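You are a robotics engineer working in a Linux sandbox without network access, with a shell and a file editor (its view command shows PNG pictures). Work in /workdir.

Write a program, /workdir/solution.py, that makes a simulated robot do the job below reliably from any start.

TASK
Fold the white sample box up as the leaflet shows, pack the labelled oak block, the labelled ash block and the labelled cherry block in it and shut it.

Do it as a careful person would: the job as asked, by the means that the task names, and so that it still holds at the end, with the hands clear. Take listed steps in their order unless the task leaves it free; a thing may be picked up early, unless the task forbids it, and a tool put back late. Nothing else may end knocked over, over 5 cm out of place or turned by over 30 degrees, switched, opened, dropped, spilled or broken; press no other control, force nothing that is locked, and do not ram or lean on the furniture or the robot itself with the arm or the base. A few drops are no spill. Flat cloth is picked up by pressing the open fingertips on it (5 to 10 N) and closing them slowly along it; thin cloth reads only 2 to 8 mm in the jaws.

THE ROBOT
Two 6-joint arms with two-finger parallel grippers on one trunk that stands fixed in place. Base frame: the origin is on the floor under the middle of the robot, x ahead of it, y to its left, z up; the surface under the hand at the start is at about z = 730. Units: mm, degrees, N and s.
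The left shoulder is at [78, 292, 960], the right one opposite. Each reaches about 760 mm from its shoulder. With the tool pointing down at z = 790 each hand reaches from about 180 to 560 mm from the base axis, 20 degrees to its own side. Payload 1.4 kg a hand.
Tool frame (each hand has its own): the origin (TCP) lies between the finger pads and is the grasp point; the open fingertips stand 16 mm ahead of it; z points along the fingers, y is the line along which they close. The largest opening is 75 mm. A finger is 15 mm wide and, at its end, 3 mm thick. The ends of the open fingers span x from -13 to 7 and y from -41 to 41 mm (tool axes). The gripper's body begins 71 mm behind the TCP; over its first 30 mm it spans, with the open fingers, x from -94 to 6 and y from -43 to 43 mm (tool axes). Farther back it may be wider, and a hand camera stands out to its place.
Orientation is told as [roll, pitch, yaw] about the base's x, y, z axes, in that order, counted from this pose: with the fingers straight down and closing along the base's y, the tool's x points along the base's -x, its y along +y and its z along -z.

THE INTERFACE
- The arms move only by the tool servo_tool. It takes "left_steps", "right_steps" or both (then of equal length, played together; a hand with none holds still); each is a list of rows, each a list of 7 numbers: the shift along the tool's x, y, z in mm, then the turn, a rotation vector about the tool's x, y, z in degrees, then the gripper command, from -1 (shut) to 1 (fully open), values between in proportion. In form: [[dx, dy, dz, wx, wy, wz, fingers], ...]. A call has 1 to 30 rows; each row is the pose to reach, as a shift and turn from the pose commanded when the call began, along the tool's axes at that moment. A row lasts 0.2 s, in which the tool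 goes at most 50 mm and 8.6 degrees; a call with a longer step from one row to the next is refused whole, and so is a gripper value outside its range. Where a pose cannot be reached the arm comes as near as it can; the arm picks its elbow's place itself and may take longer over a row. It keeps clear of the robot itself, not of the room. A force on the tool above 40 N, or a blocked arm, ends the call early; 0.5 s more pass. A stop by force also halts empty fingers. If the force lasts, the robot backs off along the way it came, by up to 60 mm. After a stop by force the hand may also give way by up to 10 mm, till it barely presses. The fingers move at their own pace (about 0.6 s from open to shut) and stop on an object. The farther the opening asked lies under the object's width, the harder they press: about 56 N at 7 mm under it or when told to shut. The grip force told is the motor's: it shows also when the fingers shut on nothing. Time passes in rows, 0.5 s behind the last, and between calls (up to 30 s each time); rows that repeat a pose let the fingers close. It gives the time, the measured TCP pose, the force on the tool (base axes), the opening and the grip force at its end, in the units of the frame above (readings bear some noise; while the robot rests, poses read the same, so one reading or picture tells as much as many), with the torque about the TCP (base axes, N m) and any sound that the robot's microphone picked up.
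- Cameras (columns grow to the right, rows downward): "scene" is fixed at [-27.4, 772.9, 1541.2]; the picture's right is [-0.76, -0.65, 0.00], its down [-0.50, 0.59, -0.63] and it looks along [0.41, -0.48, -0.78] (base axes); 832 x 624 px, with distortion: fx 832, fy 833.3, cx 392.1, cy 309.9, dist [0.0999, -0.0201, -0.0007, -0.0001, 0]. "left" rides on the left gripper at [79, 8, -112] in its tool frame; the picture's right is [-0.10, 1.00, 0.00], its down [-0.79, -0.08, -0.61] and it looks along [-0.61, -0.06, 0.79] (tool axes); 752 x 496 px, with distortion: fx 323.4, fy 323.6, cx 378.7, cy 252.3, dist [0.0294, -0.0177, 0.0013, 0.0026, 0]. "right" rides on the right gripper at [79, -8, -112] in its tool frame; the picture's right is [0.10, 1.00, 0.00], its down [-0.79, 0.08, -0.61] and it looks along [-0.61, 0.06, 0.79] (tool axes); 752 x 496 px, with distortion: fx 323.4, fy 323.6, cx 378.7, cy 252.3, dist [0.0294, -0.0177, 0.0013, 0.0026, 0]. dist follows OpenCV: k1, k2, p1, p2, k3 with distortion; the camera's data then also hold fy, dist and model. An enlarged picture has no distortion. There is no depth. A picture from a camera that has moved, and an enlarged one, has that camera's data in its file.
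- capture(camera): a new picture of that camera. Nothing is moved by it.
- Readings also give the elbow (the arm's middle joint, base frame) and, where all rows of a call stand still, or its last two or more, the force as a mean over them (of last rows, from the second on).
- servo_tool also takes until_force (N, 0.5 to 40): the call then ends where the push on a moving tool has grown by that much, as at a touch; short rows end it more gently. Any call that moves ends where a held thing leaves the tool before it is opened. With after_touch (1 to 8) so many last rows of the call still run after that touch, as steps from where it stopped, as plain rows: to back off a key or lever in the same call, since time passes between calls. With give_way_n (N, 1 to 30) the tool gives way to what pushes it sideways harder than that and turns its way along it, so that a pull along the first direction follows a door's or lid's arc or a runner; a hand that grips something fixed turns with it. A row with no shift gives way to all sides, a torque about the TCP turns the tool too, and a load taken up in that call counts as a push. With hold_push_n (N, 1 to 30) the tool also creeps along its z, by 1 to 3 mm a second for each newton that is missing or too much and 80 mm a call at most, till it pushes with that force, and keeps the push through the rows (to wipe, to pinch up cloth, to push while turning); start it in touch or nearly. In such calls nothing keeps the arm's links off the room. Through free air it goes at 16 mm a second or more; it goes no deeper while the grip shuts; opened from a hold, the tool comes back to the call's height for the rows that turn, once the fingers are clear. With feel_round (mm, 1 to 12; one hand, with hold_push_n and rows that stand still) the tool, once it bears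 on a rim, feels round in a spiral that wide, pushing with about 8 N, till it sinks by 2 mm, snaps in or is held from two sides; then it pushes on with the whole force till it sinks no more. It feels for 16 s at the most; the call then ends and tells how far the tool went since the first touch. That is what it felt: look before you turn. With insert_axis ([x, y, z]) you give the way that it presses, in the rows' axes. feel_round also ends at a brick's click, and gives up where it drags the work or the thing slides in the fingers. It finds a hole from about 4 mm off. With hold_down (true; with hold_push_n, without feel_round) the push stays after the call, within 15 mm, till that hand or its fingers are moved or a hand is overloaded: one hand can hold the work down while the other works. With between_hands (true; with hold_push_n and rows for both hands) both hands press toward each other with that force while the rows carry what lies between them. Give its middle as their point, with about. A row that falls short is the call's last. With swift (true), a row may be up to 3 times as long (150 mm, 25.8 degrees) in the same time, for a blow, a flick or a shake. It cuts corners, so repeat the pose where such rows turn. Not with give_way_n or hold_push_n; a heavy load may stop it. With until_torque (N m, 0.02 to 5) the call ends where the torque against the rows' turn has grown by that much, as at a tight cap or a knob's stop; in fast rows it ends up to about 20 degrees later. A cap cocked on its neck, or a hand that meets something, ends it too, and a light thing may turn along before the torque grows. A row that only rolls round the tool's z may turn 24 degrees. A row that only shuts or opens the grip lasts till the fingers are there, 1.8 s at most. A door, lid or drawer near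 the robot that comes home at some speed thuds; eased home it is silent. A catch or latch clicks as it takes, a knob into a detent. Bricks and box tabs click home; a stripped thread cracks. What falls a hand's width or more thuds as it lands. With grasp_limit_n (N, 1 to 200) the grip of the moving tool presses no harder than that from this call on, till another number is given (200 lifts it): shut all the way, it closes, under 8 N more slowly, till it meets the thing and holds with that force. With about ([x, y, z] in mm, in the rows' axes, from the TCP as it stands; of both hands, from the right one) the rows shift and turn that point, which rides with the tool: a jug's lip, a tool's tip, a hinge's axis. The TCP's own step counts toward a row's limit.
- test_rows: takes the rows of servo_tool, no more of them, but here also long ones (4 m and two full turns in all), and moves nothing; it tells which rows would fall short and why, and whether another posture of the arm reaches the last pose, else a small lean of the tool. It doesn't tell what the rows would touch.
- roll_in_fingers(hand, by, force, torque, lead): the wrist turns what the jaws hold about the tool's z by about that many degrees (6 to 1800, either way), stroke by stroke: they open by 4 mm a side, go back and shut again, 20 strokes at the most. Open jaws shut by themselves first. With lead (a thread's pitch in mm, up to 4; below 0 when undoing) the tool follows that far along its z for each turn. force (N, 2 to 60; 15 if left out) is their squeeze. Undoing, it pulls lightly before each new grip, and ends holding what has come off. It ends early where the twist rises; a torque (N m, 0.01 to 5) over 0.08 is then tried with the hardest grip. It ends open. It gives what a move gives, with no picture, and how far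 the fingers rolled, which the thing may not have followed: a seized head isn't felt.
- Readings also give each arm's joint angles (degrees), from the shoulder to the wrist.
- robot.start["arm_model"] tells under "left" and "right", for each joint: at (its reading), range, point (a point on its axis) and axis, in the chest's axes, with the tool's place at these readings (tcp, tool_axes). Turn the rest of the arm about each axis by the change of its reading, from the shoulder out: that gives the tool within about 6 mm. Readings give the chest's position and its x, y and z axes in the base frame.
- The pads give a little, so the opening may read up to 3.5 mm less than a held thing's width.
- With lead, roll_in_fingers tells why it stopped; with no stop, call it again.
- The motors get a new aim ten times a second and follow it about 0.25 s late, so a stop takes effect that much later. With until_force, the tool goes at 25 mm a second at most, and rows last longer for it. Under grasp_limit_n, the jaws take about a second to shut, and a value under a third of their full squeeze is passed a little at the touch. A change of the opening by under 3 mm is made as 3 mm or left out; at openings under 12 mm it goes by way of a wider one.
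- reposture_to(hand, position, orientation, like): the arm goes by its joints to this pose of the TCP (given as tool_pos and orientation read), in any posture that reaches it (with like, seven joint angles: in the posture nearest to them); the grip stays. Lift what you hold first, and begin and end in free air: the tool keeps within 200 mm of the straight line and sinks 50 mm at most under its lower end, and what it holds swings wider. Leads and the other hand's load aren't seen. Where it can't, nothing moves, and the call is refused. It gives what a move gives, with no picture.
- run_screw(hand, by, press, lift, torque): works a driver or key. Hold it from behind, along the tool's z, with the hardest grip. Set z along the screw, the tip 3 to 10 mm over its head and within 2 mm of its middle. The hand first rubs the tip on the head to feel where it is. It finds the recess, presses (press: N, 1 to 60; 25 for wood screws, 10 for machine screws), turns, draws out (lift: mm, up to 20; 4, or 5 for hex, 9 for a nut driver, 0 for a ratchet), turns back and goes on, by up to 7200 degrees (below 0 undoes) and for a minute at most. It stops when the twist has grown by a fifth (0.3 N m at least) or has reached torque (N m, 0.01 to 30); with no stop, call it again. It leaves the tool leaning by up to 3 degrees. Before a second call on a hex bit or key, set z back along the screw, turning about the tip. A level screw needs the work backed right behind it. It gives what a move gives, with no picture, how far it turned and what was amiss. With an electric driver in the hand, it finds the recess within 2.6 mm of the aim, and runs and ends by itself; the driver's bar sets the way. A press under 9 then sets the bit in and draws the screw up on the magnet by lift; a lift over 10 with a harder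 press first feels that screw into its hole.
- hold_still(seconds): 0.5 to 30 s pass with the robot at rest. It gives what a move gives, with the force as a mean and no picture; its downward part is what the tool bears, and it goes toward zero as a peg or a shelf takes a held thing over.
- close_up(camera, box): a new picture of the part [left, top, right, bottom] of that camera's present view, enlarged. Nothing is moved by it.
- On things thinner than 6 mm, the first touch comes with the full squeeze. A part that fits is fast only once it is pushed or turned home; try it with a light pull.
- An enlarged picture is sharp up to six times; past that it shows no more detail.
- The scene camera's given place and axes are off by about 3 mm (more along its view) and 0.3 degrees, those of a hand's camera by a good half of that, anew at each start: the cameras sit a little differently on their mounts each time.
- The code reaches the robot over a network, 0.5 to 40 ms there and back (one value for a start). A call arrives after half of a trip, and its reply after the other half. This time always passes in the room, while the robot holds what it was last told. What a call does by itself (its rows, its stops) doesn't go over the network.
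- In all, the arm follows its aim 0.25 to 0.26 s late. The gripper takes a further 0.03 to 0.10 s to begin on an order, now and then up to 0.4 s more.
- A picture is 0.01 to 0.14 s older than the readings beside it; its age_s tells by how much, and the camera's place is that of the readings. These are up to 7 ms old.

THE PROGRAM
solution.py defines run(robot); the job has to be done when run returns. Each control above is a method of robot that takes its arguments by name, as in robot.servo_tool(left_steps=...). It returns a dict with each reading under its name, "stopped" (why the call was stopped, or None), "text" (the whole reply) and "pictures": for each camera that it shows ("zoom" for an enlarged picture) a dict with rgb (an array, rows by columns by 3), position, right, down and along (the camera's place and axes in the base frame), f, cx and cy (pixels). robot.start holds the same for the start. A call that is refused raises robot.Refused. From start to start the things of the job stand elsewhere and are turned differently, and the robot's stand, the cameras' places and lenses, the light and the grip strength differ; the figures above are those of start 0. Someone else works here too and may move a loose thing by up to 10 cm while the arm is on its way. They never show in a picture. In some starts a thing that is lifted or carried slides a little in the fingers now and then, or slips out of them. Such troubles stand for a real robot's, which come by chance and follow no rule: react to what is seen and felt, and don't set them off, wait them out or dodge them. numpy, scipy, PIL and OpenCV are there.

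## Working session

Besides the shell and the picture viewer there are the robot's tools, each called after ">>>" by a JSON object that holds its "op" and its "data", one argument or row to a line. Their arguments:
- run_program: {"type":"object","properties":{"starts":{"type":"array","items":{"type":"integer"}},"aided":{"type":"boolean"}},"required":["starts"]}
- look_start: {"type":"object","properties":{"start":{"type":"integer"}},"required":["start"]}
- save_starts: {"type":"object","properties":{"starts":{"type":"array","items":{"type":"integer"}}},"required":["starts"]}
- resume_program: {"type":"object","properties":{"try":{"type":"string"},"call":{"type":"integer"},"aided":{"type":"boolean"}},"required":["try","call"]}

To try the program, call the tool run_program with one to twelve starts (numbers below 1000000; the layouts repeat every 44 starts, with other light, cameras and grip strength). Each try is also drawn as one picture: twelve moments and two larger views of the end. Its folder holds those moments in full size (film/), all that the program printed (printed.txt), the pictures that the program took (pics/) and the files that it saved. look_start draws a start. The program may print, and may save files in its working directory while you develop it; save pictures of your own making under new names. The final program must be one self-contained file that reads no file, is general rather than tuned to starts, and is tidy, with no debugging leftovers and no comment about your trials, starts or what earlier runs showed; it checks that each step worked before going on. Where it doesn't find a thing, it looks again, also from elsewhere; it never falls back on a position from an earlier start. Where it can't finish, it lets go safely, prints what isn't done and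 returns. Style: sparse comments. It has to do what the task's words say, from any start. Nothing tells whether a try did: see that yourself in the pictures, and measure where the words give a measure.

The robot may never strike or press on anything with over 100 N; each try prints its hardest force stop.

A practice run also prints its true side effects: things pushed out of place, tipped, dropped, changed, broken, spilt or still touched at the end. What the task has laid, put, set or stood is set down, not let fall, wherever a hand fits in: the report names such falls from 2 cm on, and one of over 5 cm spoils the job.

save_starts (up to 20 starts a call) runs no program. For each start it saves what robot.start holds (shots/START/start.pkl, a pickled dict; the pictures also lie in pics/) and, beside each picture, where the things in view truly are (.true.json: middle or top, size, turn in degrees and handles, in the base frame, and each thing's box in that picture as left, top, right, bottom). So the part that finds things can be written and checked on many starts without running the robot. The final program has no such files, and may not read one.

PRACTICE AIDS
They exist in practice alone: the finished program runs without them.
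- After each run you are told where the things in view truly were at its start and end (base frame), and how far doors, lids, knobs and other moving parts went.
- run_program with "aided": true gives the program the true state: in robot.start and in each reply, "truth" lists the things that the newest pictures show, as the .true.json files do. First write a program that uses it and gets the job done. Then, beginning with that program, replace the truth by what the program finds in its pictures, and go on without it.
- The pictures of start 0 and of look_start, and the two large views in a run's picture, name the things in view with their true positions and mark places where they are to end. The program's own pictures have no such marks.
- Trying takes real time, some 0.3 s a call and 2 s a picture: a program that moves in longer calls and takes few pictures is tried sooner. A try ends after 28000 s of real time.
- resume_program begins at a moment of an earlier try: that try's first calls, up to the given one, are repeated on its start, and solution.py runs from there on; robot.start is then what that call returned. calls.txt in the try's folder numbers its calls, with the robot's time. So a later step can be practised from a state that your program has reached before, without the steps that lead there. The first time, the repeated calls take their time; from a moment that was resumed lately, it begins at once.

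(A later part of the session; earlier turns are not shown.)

```bash
cd /workdir && cat src/core.py src/model.py
```

```text
"""Folds the sample box, packs the three blocks in it and shuts it."""
import re
from collections import namedtuple

import cv2
import numpy as np
from scipy.ndimage import map_coordinates
from scipy.optimize import least_squares
from scipy.spatial.distance import cdist

TABLE = 730.0
UP = np.array([0.0, 0.0, 1.0])
NONE = np.zeros(3)


class Trouble(Exception):
    """A step that could not be done."""


class NoWay(Trouble):
    """No clear way was found."""


# ---------------------------------------------------------------- geometry

def vec(*values):
    return np.array(values, float)


def unit(v):
    return np.asarray(v, float) / np.linalg.norm(v)


def rv(degrees):
    return cv2.Rodrigues(np.radians(np.asarray(degrees, float)))[0]


def turn_of(R):
    w = vec(R[2, 1] - R[1, 2], R[0, 2] - R[2, 0], R[1, 0] - R[0, 1]) / 2
    sine, cosine = np.linalg.norm(w), (np.trace(R) - 1) / 2
    if cosine < -0.99:
        return np.degrees(cv2.Rodrigues(np.ascontiguousarray(R))[0].ravel())
    return np.degrees(w * (np.arctan2(sine, cosine) / sine if sine > 1e-9 else 1.0))


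def T(R=np.eye(3), p=NONE):
    M = np.eye(4)
    M[:3, :3] = R
    M[:3, 3] = p
    return M


def inv(M):
    return T(M[:3, :3].T, -M[:3, :3].T @ M[:3, 3])


def apply(M, points):
    return np.asarray(points, float) @ M[:3, :3].T + M[:3, 3]


def about(point, degrees):
    R = rv(degrees)
    return T(R, point - R @ point)


def squared(R):
    U, _, V = np.linalg.svd(R)
    return U @ V


def blend(A, B, share):
    R = A[:3, :3] @ rv(turn_of(A[:3, :3].T @ B[:3, :3]) * share)
    return T(R, A[:3, 3] + (B[:3, 3] - A[:3, 3]) * share)


def gap(A, B):
    return np.linalg.norm(B[:3, 3] - A[:3, 3]), np.linalg.norm(turn_of(A[:3, :3].T @ B[:3, :3]))


def flat_pose(x, y, yaw, z=TABLE):
    return T(rv([0, 0, yaw]), [x, y, z])


def yaw_of(M):
    return np.degrees(np.arctan2(M[1, 0], M[0, 0]))


def wrap(angle, period=360.0):
    return (angle + period / 2) % period - period / 2


def cos(degrees):
    return np.cos(np.radians(degrees))


def sin(degrees):
    return np.sin(np.radians(degrees))


# ---------------------------------------------------------------- the arms

DOWN = np.diag([-1.0, 1.0, -1.0])
TIP = vec(1.5, 0, 16)
JOINTS = [0, 1, 3, 4, 5, 6]
STIFFNESS = np.radians([80, 80, 80, 10, 10, 10])  # N m per degree
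FRICTION = vec(0.25, 1.0, 0.6, 0.5, 0.48, 0.42)  # degrees of lag
GIVE = 0.16  # mm per N that the readings don't show

# A pose of the tool, the force it is to exert at the tool point `at`, and its opening.
Aim = namedtuple('Aim', 'pose force at opening', defaults=(NONE, TIP, None))


def stacked(aims):
    return Aim(*(np.array(column, float) for column in zip(*aims)))


def moved(frame, aim):
    return aim._replace(pose=frame @ aim.pose, force=aim.force @ frame[:3, :3].T)


def lifted(aim, height):
    return aim._replace(pose=T(p=UP * height) @ aim.pose, force=NONE)


def pressing(aim, press, sideways=NONE):
    return aim._replace(pose=T(p=-UP * GIVE * press) @ aim.pose, force=sideways - press * UP)


def placed(point, R, at=TIP):
    return T(R, np.asarray(point, float) - R @ at)


def leaning(heading, lean):
    """Fingers level with each other, pointing down and by `lean` toward the heading."""
    return rv([0, 0, heading]) @ rv([0, -lean, 0]) @ DOWN


def sole(lean):
    return vec(1.5 + 5.5 * np.clip(lean / 5, -1, 1), 0, 16)


class Kinematics:
    def __init__(self, model, chest):
        self.axes = np.array([unit(a) for a in np.array(model['axis'])[JOINTS]])
        self.points = p = np.array(model['point'])[JOINTS] + chest
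        self.zero = np.array(model['at'])[JOINTS]
        self.limits = np.array(model['range'], float)[JOINTS]
        self.tool = T(squared(np.array(model['tool_axes']).T), np.array(model['tcp']) + chest)
        wrist = p[5] + self.axes[5] * ((p[4] - p[5]) @ self.axes[5])
        self.wrist = apply(inv(self.tool), wrist)
        self.lengths = np.linalg.norm([p[2] - p[1], p[3] - p[2], wrist - p[3]], axis=1)
        self.neck = np.linalg.norm((p[1] - p[0])[:2])
        shapes = self.shape(self.pose(self.zero + np.eye(7, 6, -1)))[0]
        self.signs = np.sign(np.diag(shapes[1:] - shapes[0]))
        self.origin = self.zero - self.signs * shapes[0]

    def chain(self, q):
        """The tool's pose, and each joint's axis and a point on it; q may hold many postures."""
        M, axes, points = np.broadcast_to(np.eye(4), q.shape[:-1] + (4, 4)), [], []
        for axis, point, angle in zip(self.axes, self.points, (q - self.zero).T):
            axes.append(M[..., :3, :3] @ axis)
            points.append(M[..., :3, :3] @ point + M[..., :3, 3])
            K = np.zeros((4, 4))
            K[:3] = np.c_[np.cross(np.eye(3), axis), np.cross(point, axis)]
            M = M @ (np.eye(4) + np.multiply.outer(sin(angle), K) + np.multiply.outer(1 - cos(angle), K @ K))
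        return M @ self.tool, np.stack(axes, -2), np.stack(points, -2)

    def pose(self, q):
        return self.chain(q)[0]

    def torques(self, q, force, at):
        M, axes, points = self.chain(q)
        point = (M[..., :3, :3] @ at[..., None])[..., 0] + M[..., :3, 3]
        return (np.cross(axes, point[..., None, :] - points) * force[..., None, :]).sum(-1) / 1000

    def shape(self, poses):
        """For many poses at once: the links' angles, the reach left, and shoulder, elbow and wrist points."""
        upper, fore, hand = self.lengths
        x, z = poses[:, :3, 0], poses[:, :3, 2]
        wrist = poses[:, :3, :3] @ self.wrist + poses[:, :3, 3]
        heading = np.arctan2(*(wrist - self.points[0])[:, 1::-1].T)
        out = np.c_[np.cos(heading), np.sin(heading), 0 * heading]

        def ray(rise):
            return out * np.cos(rise)[:, None] + UP * np.sin(rise)[:, None]
        shoulder = vec(*self.points[0][:2], self.points[1][2]) + self.neck * out
        pitch = np.arctan2((z * out).sum(1), -z[:, 2]) - np.pi / 2
        knuckle = wrist - hand * ray(pitch)
        d = knuckle - shoulder
        span = np.linalg.norm(d, axis=1)
        rise = np.arctan2(d[:, 2], (d * out).sum(1)) + np.arccos(
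            np.clip((upper ** 2 + span ** 2 - fore ** 2) / (2 * upper * span), -1, 1))
        bend = np.arccos(np.clip((span ** 2 - upper ** 2 - fore ** 2) / (2 * upper * fore), -1, 1))
        across = ray(pitch + np.pi / 2)
        sway = np.arcsin(np.clip((z * np.cross(UP, out)).sum(1), -1, 1))
        roll = np.arctan2((np.cross(x, across) * z).sum(1), -(x * across).sum(1))
        angles = np.degrees(np.c_[heading, rise, bend, rise - bend - pitch, sway, roll])
        return angles, upper + fore - span, (shoulder, shoulder + upper * ray(rise), knuckle, wrist, across)

    def inverse(self, poses):
        """Joint angles for each pose, and the degrees left to the nearest limit."""
        angles, reach, _ = self.shape(poses)
        q = self.origin + self.signs * angles
        slack = np.minimum(q - self.limits[:, 0], self.limits[:, 1] - q).min(1)
        return q, np.minimum(slack, reach / 2 - 1)


class Arm:
    """Plans in true coordinates and makes up for joint offsets, friction and softness."""

    def __init__(self, cell, hand):
        start = cell.robot.start
        self.cell, self.hand = cell, hand
        self.kin = Kinematics(start['arm_model'][hand], vec(0, 0, round(start['chest position'][2])))
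        self.offset, self.bias, self.lag = np.zeros(6), vec(0, 0, -0.3, 0, 0, 0), FRICTION.copy()
        self.opening, self.adrift = self.read('opening'), False
        self.rest, self.brace = vec(-15, -5, 95, 70, 90, 0), None
        self.restart()

    def read(self, name):
        return self.cell.reply[f'{self.hand}_{name}']

    def joints(self):
        return np.array(self.read('joint angles'))[JOINTS]

    def read_pose(self):
        roll, pitch, yaw = self.read('orientation')
        return T(rv([0, 0, yaw]) @ rv([0, pitch, 0]) @ rv([roll, 0, 0]) @ DOWN, self.read('tool_pos'))

    def restart(self):
        self.sent, self.q = self.read_pose(), self.joints()
        self.side, self.torque, self.force = np.zeros(6), np.zeros(6), NONE

    def pose(self):
        return self.kin.pose(self.joints() + self.offset)

    def goal(self):
        return self.kin.pose(self.q + self.offset)

    def command(self, q, torque):
        self.side = np.clip(self.side + (q - self.q) / 0.05, -1, 1)
        self.q, self.torque = q, torque
        row = {self: (self.kin.pose(q + self.bias + self.lag * self.side + torque / STIFFNESS), self.opening)}
        if self.brace:
            arm, hold = self.brace
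            row.update(arm.command(arm.q, arm.kin.torques(arm.q, hold.force - self.force * (0.5, 0.5, 0), hold.at)))
        return row

    def solve(self, pose):
        (q,), (slack,) = self.kin.inverse(pose[None])
        if slack < -4:
            raise Trouble('a pose is out of the %s arm\'s reach' % self.hand)
        return q - self.offset

    def row(self, aim):
        q, self.force = self.solve(aim.pose), aim.force
        return self.command(q, self.kin.torques(q, aim.force, aim.at))

    def move(self, *aims, step=30.0, turn=6.0, hold=0, ease=False, **options):
        """Goes through the aims in straight lines."""
        rows = []
        for aim in aims:
            self.solve(aim.pose)
        for aim in aims:
            A, B, torque, force = self.goal() @ T(p=aim.at), aim.pose @ T(p=aim.at), self.torque, self.force
            change = np.abs(self.kin.torques(self.q, aim.force, aim.at) - torque).max()
            count = int(np.ceil(max(*np.divide(gap(A, B), (step, turn)), change / 1.0, 1.0) - 0.01))
            self.opening = self.opening if aim.opening is None else aim.opening
            shares = np.arange(1, count + 1) / count
            if ease and aim is aims[-1]:
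                shares = np.r_[shares[:-1], 1 - vec(0.45, 0.15, 0.03, 0) / count]
            for share in shares:
                q = self.kin.inverse((blend(A, B, share) @ T(p=-aim.at))[None])[0][0] - self.offset
                self.force = force + share * (aim.force - force)
                rows.append(self.command(q, torque + share * (self.kin.torques(q, aim.force, aim.at) - torque)))
        self.send(rows + rows[-1:] * hold, **options)

    def swing(self, *stops, pace=7.0):
        rows = []
        for q in stops:
            start = self.q
            count = int(np.ceil(max(np.abs((q - start) / [0.8, 0.8, 1, 1, 1, 1.2]).max() / pace, 1)))
            rows += [self.command(start + (q - start) * (i + 1) / count, np.zeros(6)) for i in range(count)]
        self.send(rows)

    def grip(self, opening, hold=0, **options):
        self.opening = opening
        self.send([self.command(self.q, self.torque)] * (1 + hold), **options)

    def settle(self, within=1.5):
        """In free air, corrects what the readings say is left of the way."""
        for _ in range(2):
            shift, turn = gap(self.pose() @ T(p=TIP), self.goal() @ T(p=TIP))
            if shift < within and turn < 0.4 * within:
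                return
            error = np.clip(self.q - self.joints(), -1.2, 1.2)
            before = self.bias + self.lag * self.side
            self.side = np.where(np.abs(error) > 0.25, np.sign(error), self.side)
            self.bias = np.clip(self.bias + 0.5 * error, -1.2, 1.2)
            after = self.bias + self.lag * self.side
            self.send([{self: (self.kin.pose(self.q + before + (after - before) * share), self.opening)}
                       for share in (0.55, 0.8, 0.93, 1.0)])

    def send(self, rows, **options):
        """Each row tells the pose to command and the opening, for this arm and for one that braces it."""
        steps, last = [], {arm: arm.sent for arm in rows[0]}
        for row in rows:
            count = int(max(max(np.divide(gap(last[arm], row[arm][0]), (49.0, 8.4))) for arm in row)) + 1
            steps += [{arm: (blend(last[arm], pose, (i + 1) / count), opening) for arm, (pose, opening) in row.items()}
                      for i in range(count)]
            last = {arm: row[arm][0] for arm in row}
        for first in range(0, len(steps), 30):
            tables = {}
            for arm in last:
                back, table = inv(arm.sent), tables.setdefault(arm.hand + '_steps', [])
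                for arm.sent, opening in (step[arm] for step in steps[first:first + 30]):
                    D = back @ arm.sent
                    table.append([float(x) for x in (*D[:3, 3], *turn_of(D[:3, :3]), opening / 37.5 - 1)])
            reply = self.cell.reply = self.cell.robot.servo_tool(**tables, **options)
            short = [float(mm) + 4 * float(degrees)
                     for mm, degrees in re.findall(r'short by ([\d.]+) mm and ([\d.]+) degrees', reply['text'])]
            for arm in last:
                arm.adrift |= bool(short or reply['stopped'])
            if reply['stopped'] or max(short, default=0) > 12:
                for arm in last:
                    arm.restart()
                raise Trouble('the %s arm was stopped' % self.hand)

    def anchor(self):
        """In free air after a stop: commands a known pose, from which the rows count again."""
        R = self.sent[:3, :3] @ DOWN
        angles = np.degrees([np.arctan2(R[2, 1], R[2, 2]), -np.arcsin(R[2, 0]), np.arctan2(R[1, 0], R[0, 0])])
        self.cell.reply = self.cell.robot.reposture_to(hand=self.hand, position=self.sent[:3, 3].tolist(),
                                                       orientation=angles.tolist(), like=list(self.read('joint angles')))
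        self.adrift = False

# ---------------------------------------------------------------- the blank
# Box axes: u across the box, v from its front toward the lid, w up from the table.

CARD = 3.0


def mirrored(points):
    return points + [(-u, v) for u, v in points[::-1]]


def make_panels():
    """name: (parent, point on the crease, crease axis, outline, outline edges that are creases)"""
    panels = {
        'base': (None, None, None, mirrored([(96.5, -86.5), (96.5, 86.5)]), range(4)),
        'front': ('base', (0, -86.5), (-1, 0), mirrored([(97.5, -134.7), (97.5, -86.5)]), (1, 3)),
        'top': ('front', (0, -134.7), (-1, 0), mirrored([(93.2, -141.4), (93.2, -134.7)]), (1, 3)),
        'inner': ('top', (0, -141.4), (-1, 0),
                  mirrored([(35.0, -186.0), (37.0, -189.2), (68.2, -189.2), (70.2, -186.0), (90.3, -186.0),
                            (93.0, -141.4)]), (5,)),
        'back': ('base', (0, 86.5), (1, 0), mirrored([(96.2, 86.5), (96.2, 134.7)]), (1, 3)),
        'lid': ('back', (0, 134.7), (1, 0), mirrored([(92.2, 134.7), (92.2, 297.2)]), range(4)),
        'tuck': ('lid', (0, 297.2), (1, 0), mirrored([(86.7, 297.2), (75.3, 336.3)]), (3,)),
    }
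    for tag, s in (('+', 1), ('-', -1)):
        def half(points):
            return [(s * u, v) for u, v in points]
        panels['side' + tag] = ('base', (s * 96.5, 0), (0, -s),
                                half([(96.5, -83.2), (143.5, -83.2), (143.5, 83.2), (96.5, 83.2)]), (0, 2, 3))
        panels['front ear' + tag] = ('side' + tag, (0, -83.2), (-1, 0),
                                     half([(99.6, -83.2), (99.6, -142.2), (131.8, -142.2), (141.8, -122.0),
                                           (141.8, -83.2)]), (4,))
        panels['back ear' + tag] = ('side' + tag, (0, 83.2), (1, 0),
                                    half([(99.6, 83.2), (99.6, 138.3), (132.0, 138.3), (141.8, 118.3),
                                          (141.8, 83.2)]), (4,))
        panels['wing' + tag] = ('lid', (s * 92.2, 0), (0, -s),
                                half([(92.2, 140.7), (99.5, 142.0), (107.0, 147.3), (115.3, 156.5),
                                      (123.5, 169.3), (131.7, 185.3), (131.7, 274.5), (92.2, 290.2)]), (7,))
    return panels


PANELS = make_panels()
CREASES = [name for name in PANELS if name != 'base']
SLOTS = [[(s * 34.4, -77.2), (s * 70.8, -77.2), (s * 70.8, -81.7), (s * 34.4, -81.7)] for s in (1, -1)]


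def panel_frames(angles):
    """For each panel, the motion that takes its place in the flat blank to its folded place."""
    frames = {'base': np.eye(4)}
    for name in CREASES:
        parent, point, axis = PANELS[name][:3]
        p = np.array([*point, CARD / 2])
        R = rv(np.array([*axis, 0.0]) * angles.get(name, 0.0))
        frames[name] = frames[parent] @ T(R, p - R @ p)
    return frames


def edge_samples(spacing=5.0):
    """Points on the cut edges of the flat blank, their outward normals and their panels."""
    points, normals, owners = [], [], []
    outlines = [(name, p[3], p[4], 1) for name, p in PANELS.items()] + [('base', s, (1, 3), -1) for s in SLOTS]
    for name, outline, creases, sense in outlines:
        a = np.array(outline, float)
        b = np.roll(a, -1, 0)
        sense *= np.sign(np.sum(a[:, 0] * b[:, 1] - a[:, 1] * b[:, 0]))
        for i, (p, q) in enumerate(zip(a, b)):
            length = np.linalg.norm(q - p)
            if i in creases or length < 6:
                continue
            n = max(1, int(length / spacing))
            for t in (np.arange(n) + 1) / (n + 1):
                points.append(p + t * (q - p))
                normals.append(sense * np.array([q[1] - p[1], p[0] - q[0]]) / length)
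                owners.append(name)
    return np.array(points), np.array(normals), np.array(owners)


EDGE_POINTS, EDGE_NORMALS, EDGE_OWNERS = edge_samples()


def face_samples(spacing=12.0):
    samples = {}
    for name, panel in PANELS.items():
        outline = np.array(panel[3], np.float32)
        low, high = outline.min(0), outline.max(0)
        u, v = (np.linspace(a, b, int((b - a) / spacing) + 2) for a, b in zip(low, high))
        samples[name] = np.array([(x, y, CARD / 2) for x in u for y in v
                                  if cv2.pointPolygonTest(outline, (float(x), float(y)), True) > -2])
    return samples


FACE_POINTS = face_samples()


def card_points(angles, names=PANELS, above=8.0):
    """Points of the panels that stand up from the table, in box axes."""
    frames = panel_frames(angles)
    points = np.concatenate([apply(frames[name], FACE_POINTS[name]) for name in names])
    return np.r_[points[points[:, 2] > above], [(0, 0, -500)]]
```

```bash
cd /workdir && cat src/plan.py src/place.py
```

```text
# ---------------------------------------------------------------- keeping clear

# Balls in tool axes (x, y, z, radius); a finger's y counts outward from its pad.
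FINGER = np.array([(1.5, 1, 10, 6), (-3, 3, -3, 9), (-3, 4, -20, 11), (-22, 4, -14, 9), (-5, 9, -42, 14),
                   (-42, 7, -36, 13), (-30, 12, -56, 15), (-66, 10, -52, 13), (-89, 14, -64, 15), (-44, 12, -74, 15)])
HOUSING = np.array([(x, y, -75, 22) for x in (-10, -44, -78) for y in (-24, 24)]
                   + [(-44, 0, z, 33) for z in (-112, -145, -175)]
                   + [(5, 0, -122, 13), (32, 0, -122, 12), (58, 0, -122, 12), (87, 0, -123, 19)])
HAND = np.r_[FINGER, FINGER * vec(1, -1, 1, 1), HOUSING][:, :3]
SPREAD = np.outer(np.repeat([0.5, -0.5, 0], [len(FINGER), len(FINGER), len(HOUSING)]), [0, 1, 0])
RADII = np.r_[FINGER[:, 3], FINGER[:, 3], HOUSING[:, 3], 34, 36, 36, 44, 42, 42, 42, 42, 46, 42, 42]
TIPS = [0, 1, len(FINGER), len(FINGER) + 1]
PLATFORM = vec(-300, -430, 800), vec(165, 430, 860)


def balls(arm, poses, opening):
    """Centres of the balls that cover the arm, for each pose."""
    own = HAND + np.multiply.outer(opening, SPREAD)
    shoulder, elbow, knuckle, wrist, across = arm.kin.shape(poses)[2]
    links = ([wrist + 74 * across, (2 * wrist + knuckle) / 3 + 66 * across, (2 * wrist + knuckle) / 3 - 10 * across]
             + [knuckle + (elbow - knuckle) * k for k in np.linspace(0, 1, 6)]
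             + [elbow + (shoulder - elbow) * k for k in (0.25, 0.5)])
    return np.concatenate([own @ poses[:, :3, :3].transpose(0, 2, 1) + poses[:, None, :3, 3], np.stack(links, 1)], 1)


def outside(points, low, high):
    d = np.maximum(low - points, points - high)
    return np.linalg.norm(np.maximum(d, 0), axis=-1) + np.minimum(d.max(-1), 0)


def apart(centres, points, radii=0.0):
    """For each set of balls, its distance from the points."""
    return ((cdist(centres.reshape(-1, 3), points) - radii).min(1).reshape(len(centres), -1) - RADII).min(1)


def body_room(arm, centres):
    """How far the balls are from the robot's platform, and the hand from its own shoulder and upper arm."""
    hand, shoulder = centres[:, :len(HAND)], arm.kin.points[0] * (1, 1, 0)
    own = np.concatenate([centres[:, -2:], np.broadcast_to(shoulder + np.outer((890, 960), UP), (len(centres), 2, 3))], 1)
    near = np.linalg.norm(hand[:, :, None] - own[:, None], axis=-1) - RADII[:len(HAND), None] - (42, 42, 58, 70)
    return np.minimum((outside(centres, *PLATFORM) - RADII).min(1), near.min((1, 2)))


def room(cell, arm, poses, opening):
    """For each pose, how far the arm is from its limits and from the fixed things."""
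    centres = balls(arm, poses, opening)
    margins = [2 * arm.kin.inverse(poses)[1], body_room(arm, centres),
               np.delete(centres[..., 2] - RADII - TABLE, TIPS, 1).min(1) * 3]
    for frame, low, high in cell.obstacles.values():
        margins.append((outside(apply(inv(frame), centres), low, high) - RADII).min(1))
    return np.min(margins, 0)


def loaded(cell, arm, aims):
    """Room for the stacked aims and for the poses commanded to exert their forces, and how far those lead."""
    q = arm.kin.inverse(aims.pose)[0] - arm.offset
    led = arm.kin.pose(q + arm.kin.torques(q, aims.force, aims.at) / STIFFNESS)
    centres = balls(arm, led, aims.opening)
    margin = np.min([room(cell, arm, aims.pose, aims.opening), 4 * arm.kin.inverse(led)[1] + 4, body_room(arm, centres)], 0)
    return margin, centres, np.linalg.norm(led[:, :3, 3] - aims.pose[:, :3, 3], axis=1)


def backed(pose, distance):
    return pose @ T(p=-UP * distance)


def raised(pose, height):
    return T(p=UP * max(0.0, TABLE + height - apply(pose, TIP)[2])) @ pose


def way_room(cell, arm, stops):
    """The least room on a way that goes by the joints from stop to stop."""
    q = np.concatenate([np.linspace(a, b, int(np.abs(b - a).max() / 3) + 2)[1:] for a, b in zip(stops, stops[1:])])
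    poses, other = arm.kin.pose(q + arm.offset), cell.other(arm)
    centres = balls(arm, poses, arm.opening)
    return min(room(cell, arm, poses, arm.opening).min(), apart(centres, cell.card()).min(),
               apart(centres, balls(other, other.pose()[None], other.opening)[0], RADII).min() - 8)


def travel(cell, arm, pose):
    """Through the air to the pose, by the shortest way that is clear."""
    def joints(M):
        (q,), (slack,) = arm.kin.inverse(M[None])
        return q - arm.offset if slack > -1 else None
    if arm.adrift:
        arm.anchor()
    here, end = arm.goal(), joints(pose)
    if end is None:
        raise Trouble('a pose is out of reach')
    ways = [[arm.q, end]]
    for height in (90, 140, 200):
        for a, b in ((raised(here, height), raised(pose, height)),
                     (backed(here, height - 50), backed(pose, height - 50))):
            stops = [q for q in (joints(a), joints(b)) if q is not None]
            ways += [[arm.q, *stops, end]]
    plain, dice = ways[1:], np.random.default_rng(0)
    for i in range(150):
        way = plain[i % len(plain)]
        middle = (way[1] + way[-2] + arm.rest * i / 75) / (2 + i / 75) + dice.normal(0, 8 + i / 8, 6)
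        if np.all(np.abs(middle - arm.kin.limits.mean(1)) < np.ptp(arm.kin.limits, axis=1) / 2 - 4):
            ways.append([way[0], way[1], middle, way[-2], way[-1]])
    enough = min(16.0, way_room(cell, arm, [end, end]) - 2, way_room(cell, arm, [arm.q, arm.q]) - 2)
    margins = []
    for i, way in enumerate(ways):
        margins.append(way_room(cell, arm, way))
        if max(margins) >= enough - i / 25:
            break
    if max(margins) < min(enough - 5, 0):
        raise NoWay('there is no clear way for the %s arm' % arm.hand)
    arm.swing(*ways[int(np.argmax(margins))][1:])


def park(cell, arm):
    if np.abs(arm.q - arm.rest).max() > 3:
        travel(cell, arm, arm.kin.pose(arm.rest + arm.offset))


def bring(cell, arm, aim):
    """To the aim, with the other arm sent to rest if it is in the way."""
    arm.opening = aim.opening
    other = cell.other(arm)
    if apart(balls(arm, aim.pose[None], aim.opening), balls(other, other.pose()[None], other.opening)[0], RADII) < 20:
        park(cell, other)
    try:
        travel(cell, arm, aim.pose)
    except NoWay:
        park(cell, other)
        travel(cell, arm, aim.pose)

# ---------------------------------------------------------------- placing and holding the box

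Choice = namedtuple('Choice', 'score work hold')
HOLD_WIDTH, LONGEST_LEAD = 30.0, 102.0


class Work:
    """One way for one hand to do a job on the box. Its aims are in box axes."""
    cost = 0.0

    def __init__(self, cell, arm):
        self.cell, self.arm = cell, arm

    def strain(self, spots):
        """What it costs to have the box held at these spots."""
        return 0.0

    def go(self, *aims, **options):
        self.arm.move(*[moved(self.cell.box, aim) for aim in aims], **options)

    def come(self, aim):
        bring(self.cell, self.arm, moved(self.cell.box, aim))

    def stand(self, aim, press, sideways=NONE):
        self.go(lifted(aim, 8), step=15, ease=True)
        self.arm.settle()
        self.go(lifted(aim, 0), *(pressing(aim, n) for n in (2, 4, 8) if n < press), pressing(aim, press, sideways), step=3)

    def step_off(self, aim, height):
        self.go(pressing(aim, 3), lifted(aim, 4), lifted(aim, height), step=15)

    def where(self, at):
        return apply(inv(self.cell.box) @ self.arm.pose(), at)


def footholds(spots, opening, leans=(-15, 0, 15, 25, 35, 42)):
    return [Aim(placed((*spot, CARD), leaning(heading, lean), sole(lean)), NONE, sole(lean), opening)
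            for spot in spots for heading in range(-180, 180, 15) for lean in leans]


def capped(margin):
    return np.minimum(margin, 25) + 0.05 * margin


class Job:
    """The ways of doing one job, with the spots on which the other hand may hold the box meanwhile."""

    def __init__(self, cell, works, moving=(), sweep=(), spots=(), press=18.0):
        self.cell, self.works, self.press = cell, works, press
        self.outlines = {arm: stacked([aim for work in works if work.arm is arm for aim in work.outline()])
                         for arm in {work.arm for work in works}}
        self.still = card_points(cell.angles, [name for name in PANELS if name not in moving])
        self.swept = np.concatenate([self.still] + [card_points({**cell.angles, **angles}, moving) for angles in sweep])
        self.holds = footholds(spots, HOLD_WIDTH)
        if self.holds:
            self.stack = stacked([pressing(hold, 1.0) for hold in self.holds])
            self.spots = np.array([apply(hold.pose, hold.at) for hold in self.holds])

    def rate_works(self, box):
        rated = []
        for arm, outline in self.outlines.items():
            works = [work for work in self.works if work.arm is arm]
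            aims = moved(box, outline)
            margin, led, _ = loaded(self.cell, arm, aims)
            centres = balls(arm, aims.pose, aims.opening)
            margin = margin.reshape(len(works), -1).min(1)
            for work, m, own, ahead in zip(works, margin, np.split(centres, len(works)), np.split(led, len(works))):
                if m > 0:
                    m = min(m, 3 * apart(own, apply(box, self.still)).min() + 10)
                rated.append((capped(m) - work.cost, work, own, ahead))
        return sorted(rated, key=lambda item: -item[0])

    def rate_holds(self, box, arm):
        aims = moved(box, self.stack._replace(force=self.stack.force * self.press))
        near = np.flatnonzero(arm.kin.inverse(aims.pose)[1] > 0)
        aims = Aim(*(column[near] for column in aims))
        press = self.press * np.minimum(1, LONGEST_LEAD / loaded(self.cell, arm, aims)[2])
        margin, led, _ = loaded(self.cell, arm, aims._replace(force=aims.force * press[:, None] / self.press))
        cost = 5 * np.arccos(-aims.pose[:, 2, 2].clip(-1, 1)) + 0.5 * (self.press - press)
        good = np.flatnonzero(margin > 0)
        centres = balls(arm, aims.pose[good], HOLD_WIDTH)
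        return near[good], margin[good], cost[good], press[good], centres, led[good]

    def rate(self, box, enough=-99.0):
        best, holds = Choice(enough, None, None), {}
        for score, work, own, ahead in self.rate_works(box)[:16]:
            if score <= best.score:
                break
            if not self.holds:
                return Choice(score, work, None)
            other = self.cell.other(work.arm)
            if other not in holds:
                holds[other] = self.rate_holds(box, other)
            index, margin, cost, press, centres, led = holds[other]
            if not len(index):
                continue
            points, radii = own.reshape(-1, 3), np.tile(RADII, len(own))
            margin = np.minimum(margin, apart(centres, points, radii) - 8)
            cost = cost + work.strain(self.spots[index])
            for i in np.argsort(cost - capped(margin))[:60]:
                if min(score, capped(margin[i]) - cost[i]) <= best.score:
                    break
                m = min(margin[i], 2 * apart(centres[i:i + 1], apply(box, self.swept))[0],
                        apart(np.array([led[i], centres[i]]), np.r_[points, ahead.reshape(-1, 3)], np.tile(radii, 2)).min() - 4)
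                if min(score, capped(m) - cost[i]) > best.score:
                    best = Choice(min(score, capped(m) - cost[i]), work, self.holds[index[i]]._replace(force=-UP * press[i]))
        return best


def fits(cell, box, points):
    """By how much the box at that place clears the leaflet and the board, and stays on the table."""
    points = apply(box, points)
    margins = [outside(apply(inv(frame), points), low, high).min() for frame, low, high in cell.obstacles.values()]
    return min(margins + [apply(box, (0, 50, 0))[0] - cell.table_edge - 50])


def better_place(cell, job, least):
    """The nearest place for the box where the job has room to spare."""
    points = card_points(cell.angles, above=-9)[:-1:3]
    here = vec(*cell.box[:2, 3], yaw_of(cell.box))
    yaws = range(-36, 37, 9) if standing(cell) else here[2:]
    grid = np.array([(x, y, yaw) for x in range(330, 520, 15) for y in range(0, 300, 25) for yaw in yaws], float)
    grid = grid[np.argsort(np.linalg.norm((grid - here) * (1, 0.6, 2.2), axis=1))]
    best, tried = (least, None), []
    for place in grid:
        box = flat_pose(*place)
        margin = fits(cell, box, points)
        if margin < 12 or any(np.abs((place - p) / (16, 26, 10)).max() < 1 and s < -25 for p, s in tried):
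            continue
        if min(fits(cell, blend(cell.box, box, share), points) for share in (0.33, 0.67)) < min(6, fits(cell, cell.box, points) - 3):
            continue
        score = job.rate(box).score
        tried.append((place, score))
        score = min(score, 1.3 * margin)
        if score > best[0]:
            best = (score, box)
        if best[1] is not None and best[0] > 21 - len(tried) / 12 or len(tried) > 200:
            break
    print('   searched', len(tried), round(best[0]), best[1] is not None and (best[1][:2, 3], round(yaw_of(best[1]))))  #D
    return best[1]


def standing(cell):
    return [name for name in ('side+', 'side-') if cell.angles[name] > 50]


def best_handle(cell, handles, goal, ignored=()):
    """Of the aims at which a hand could move the box, the one with most room all the way."""
    stack = stacked(handles)
    card = apply(cell.box, card_points(cell.angles, [name for name in PANELS if name not in ignored]))
    cost, options = 20 - 20 * np.abs(stack.pose[:, 2, 2]), []
    for arm in cell.arms.values():
        margin = np.min([loaded(cell, arm, moved(blend(cell.box, goal, share), stack))[0] for share in (0, 0.5, 1)], 0)
        best = np.argsort(cost - capped(margin))[:40]
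        clear = apart(balls(arm, cell.box @ stack.pose[best], stack.opening[best]), card)
        options += zip(capped(np.minimum(margin[best], 2 * clear)) - cost[best], [arm] * 40, best)
    score, arm, index = max(options, key=lambda option: option[0])
    return score, Work(cell, arm), handles[index]


def wall_handles(cell, name):
    side = np.sign(PANELS[name][1][0])
    return [Aim(placed((side * 98, v, 34), leaning(heading, lean), NONE), NONE, NONE, 44.0)
            for v in (-40, -20, 0, 20, 40) for heading in (90, -90) for lean in (-15, 0, 15, 30)]


def carry(cell, goal):
    """Takes the box by a standing side and slides it to the goal, or as far toward it as a hand can."""
    for share in (1.0, 0.6, 0.3):
        end = blend(cell.box, goal, share)
        score, hand, grasp = max((best_handle(cell, wall_handles(cell, name), end, [name]) for name in standing(cell)),
                                 key=lambda option: option[0])
        if score > 2:
            break
    else:
        return slide(cell, goal)
    park(cell, cell.other(hand.arm))
    hand.come(lifted(grasp, 45))
    hand.go(lifted(grasp, 25), grasp, step=15, ease=True)
    hand.arm.grip(1.0, grasp_limit_n=20)
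    print('   carry', hand.arm.hand, hand.arm.read('opening'), hand.arm.read('grasp_force'))  #D
    cell.box = end
    hand.go(grasp._replace(opening=1.0), step=15, turn=4, ease=True)
    hand.arm.settle()
    hand.go(grasp, hold=1)
    hand.go(lifted(grasp, 70), step=15)
    return hand.arm


def slide(cell, goal, press=8.0):
    """Shifts the box under two fingertips, which can't turn it."""
    way = goal[:3, 3] - cell.box[:3, 3]
    end = T(p=1.15 * way) @ cell.box
    holds = footholds([(0, 0), (0, 40), (0, -30)], 70, (0, 15, 25, 35))
    score, hand, hold = best_handle(cell, holds, end)
    if score < -3:
        raise Trouble('the box is out of reach')
    park(cell, cell.other(hand.arm))
    hand.come(lifted(hold, 30))
    hand.stand(hold, press)
    cell.box = end
    hand.go(pressing(hold, press, 0.35 * press * way / max(np.linalg.norm(way), 6) @ end[:3, :3]), step=12, hold=1)
    hand.step_off(hold, 60)
    cell.box = T(p=-0.15 * way) @ end
    return hand.arm


def arrange(cell, job, least=8.0):
    """How to do the job; the box is slid elsewhere first if the arms have too little room."""
    for _ in range(4):
        choice = job.rate(cell.box)
        if choice.score >= least:
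            break
        goal = better_place(cell, job, choice.score + 3)
        if goal is None:
            break
        cell.check((carry if standing(cell) else slide)(cell, goal))
    else:
        choice = job.rate(cell.box)
    if choice.score < -4:
        raise Trouble('the arms have no room at the box')
    tell(cell, choice)  #D
    return choice
```

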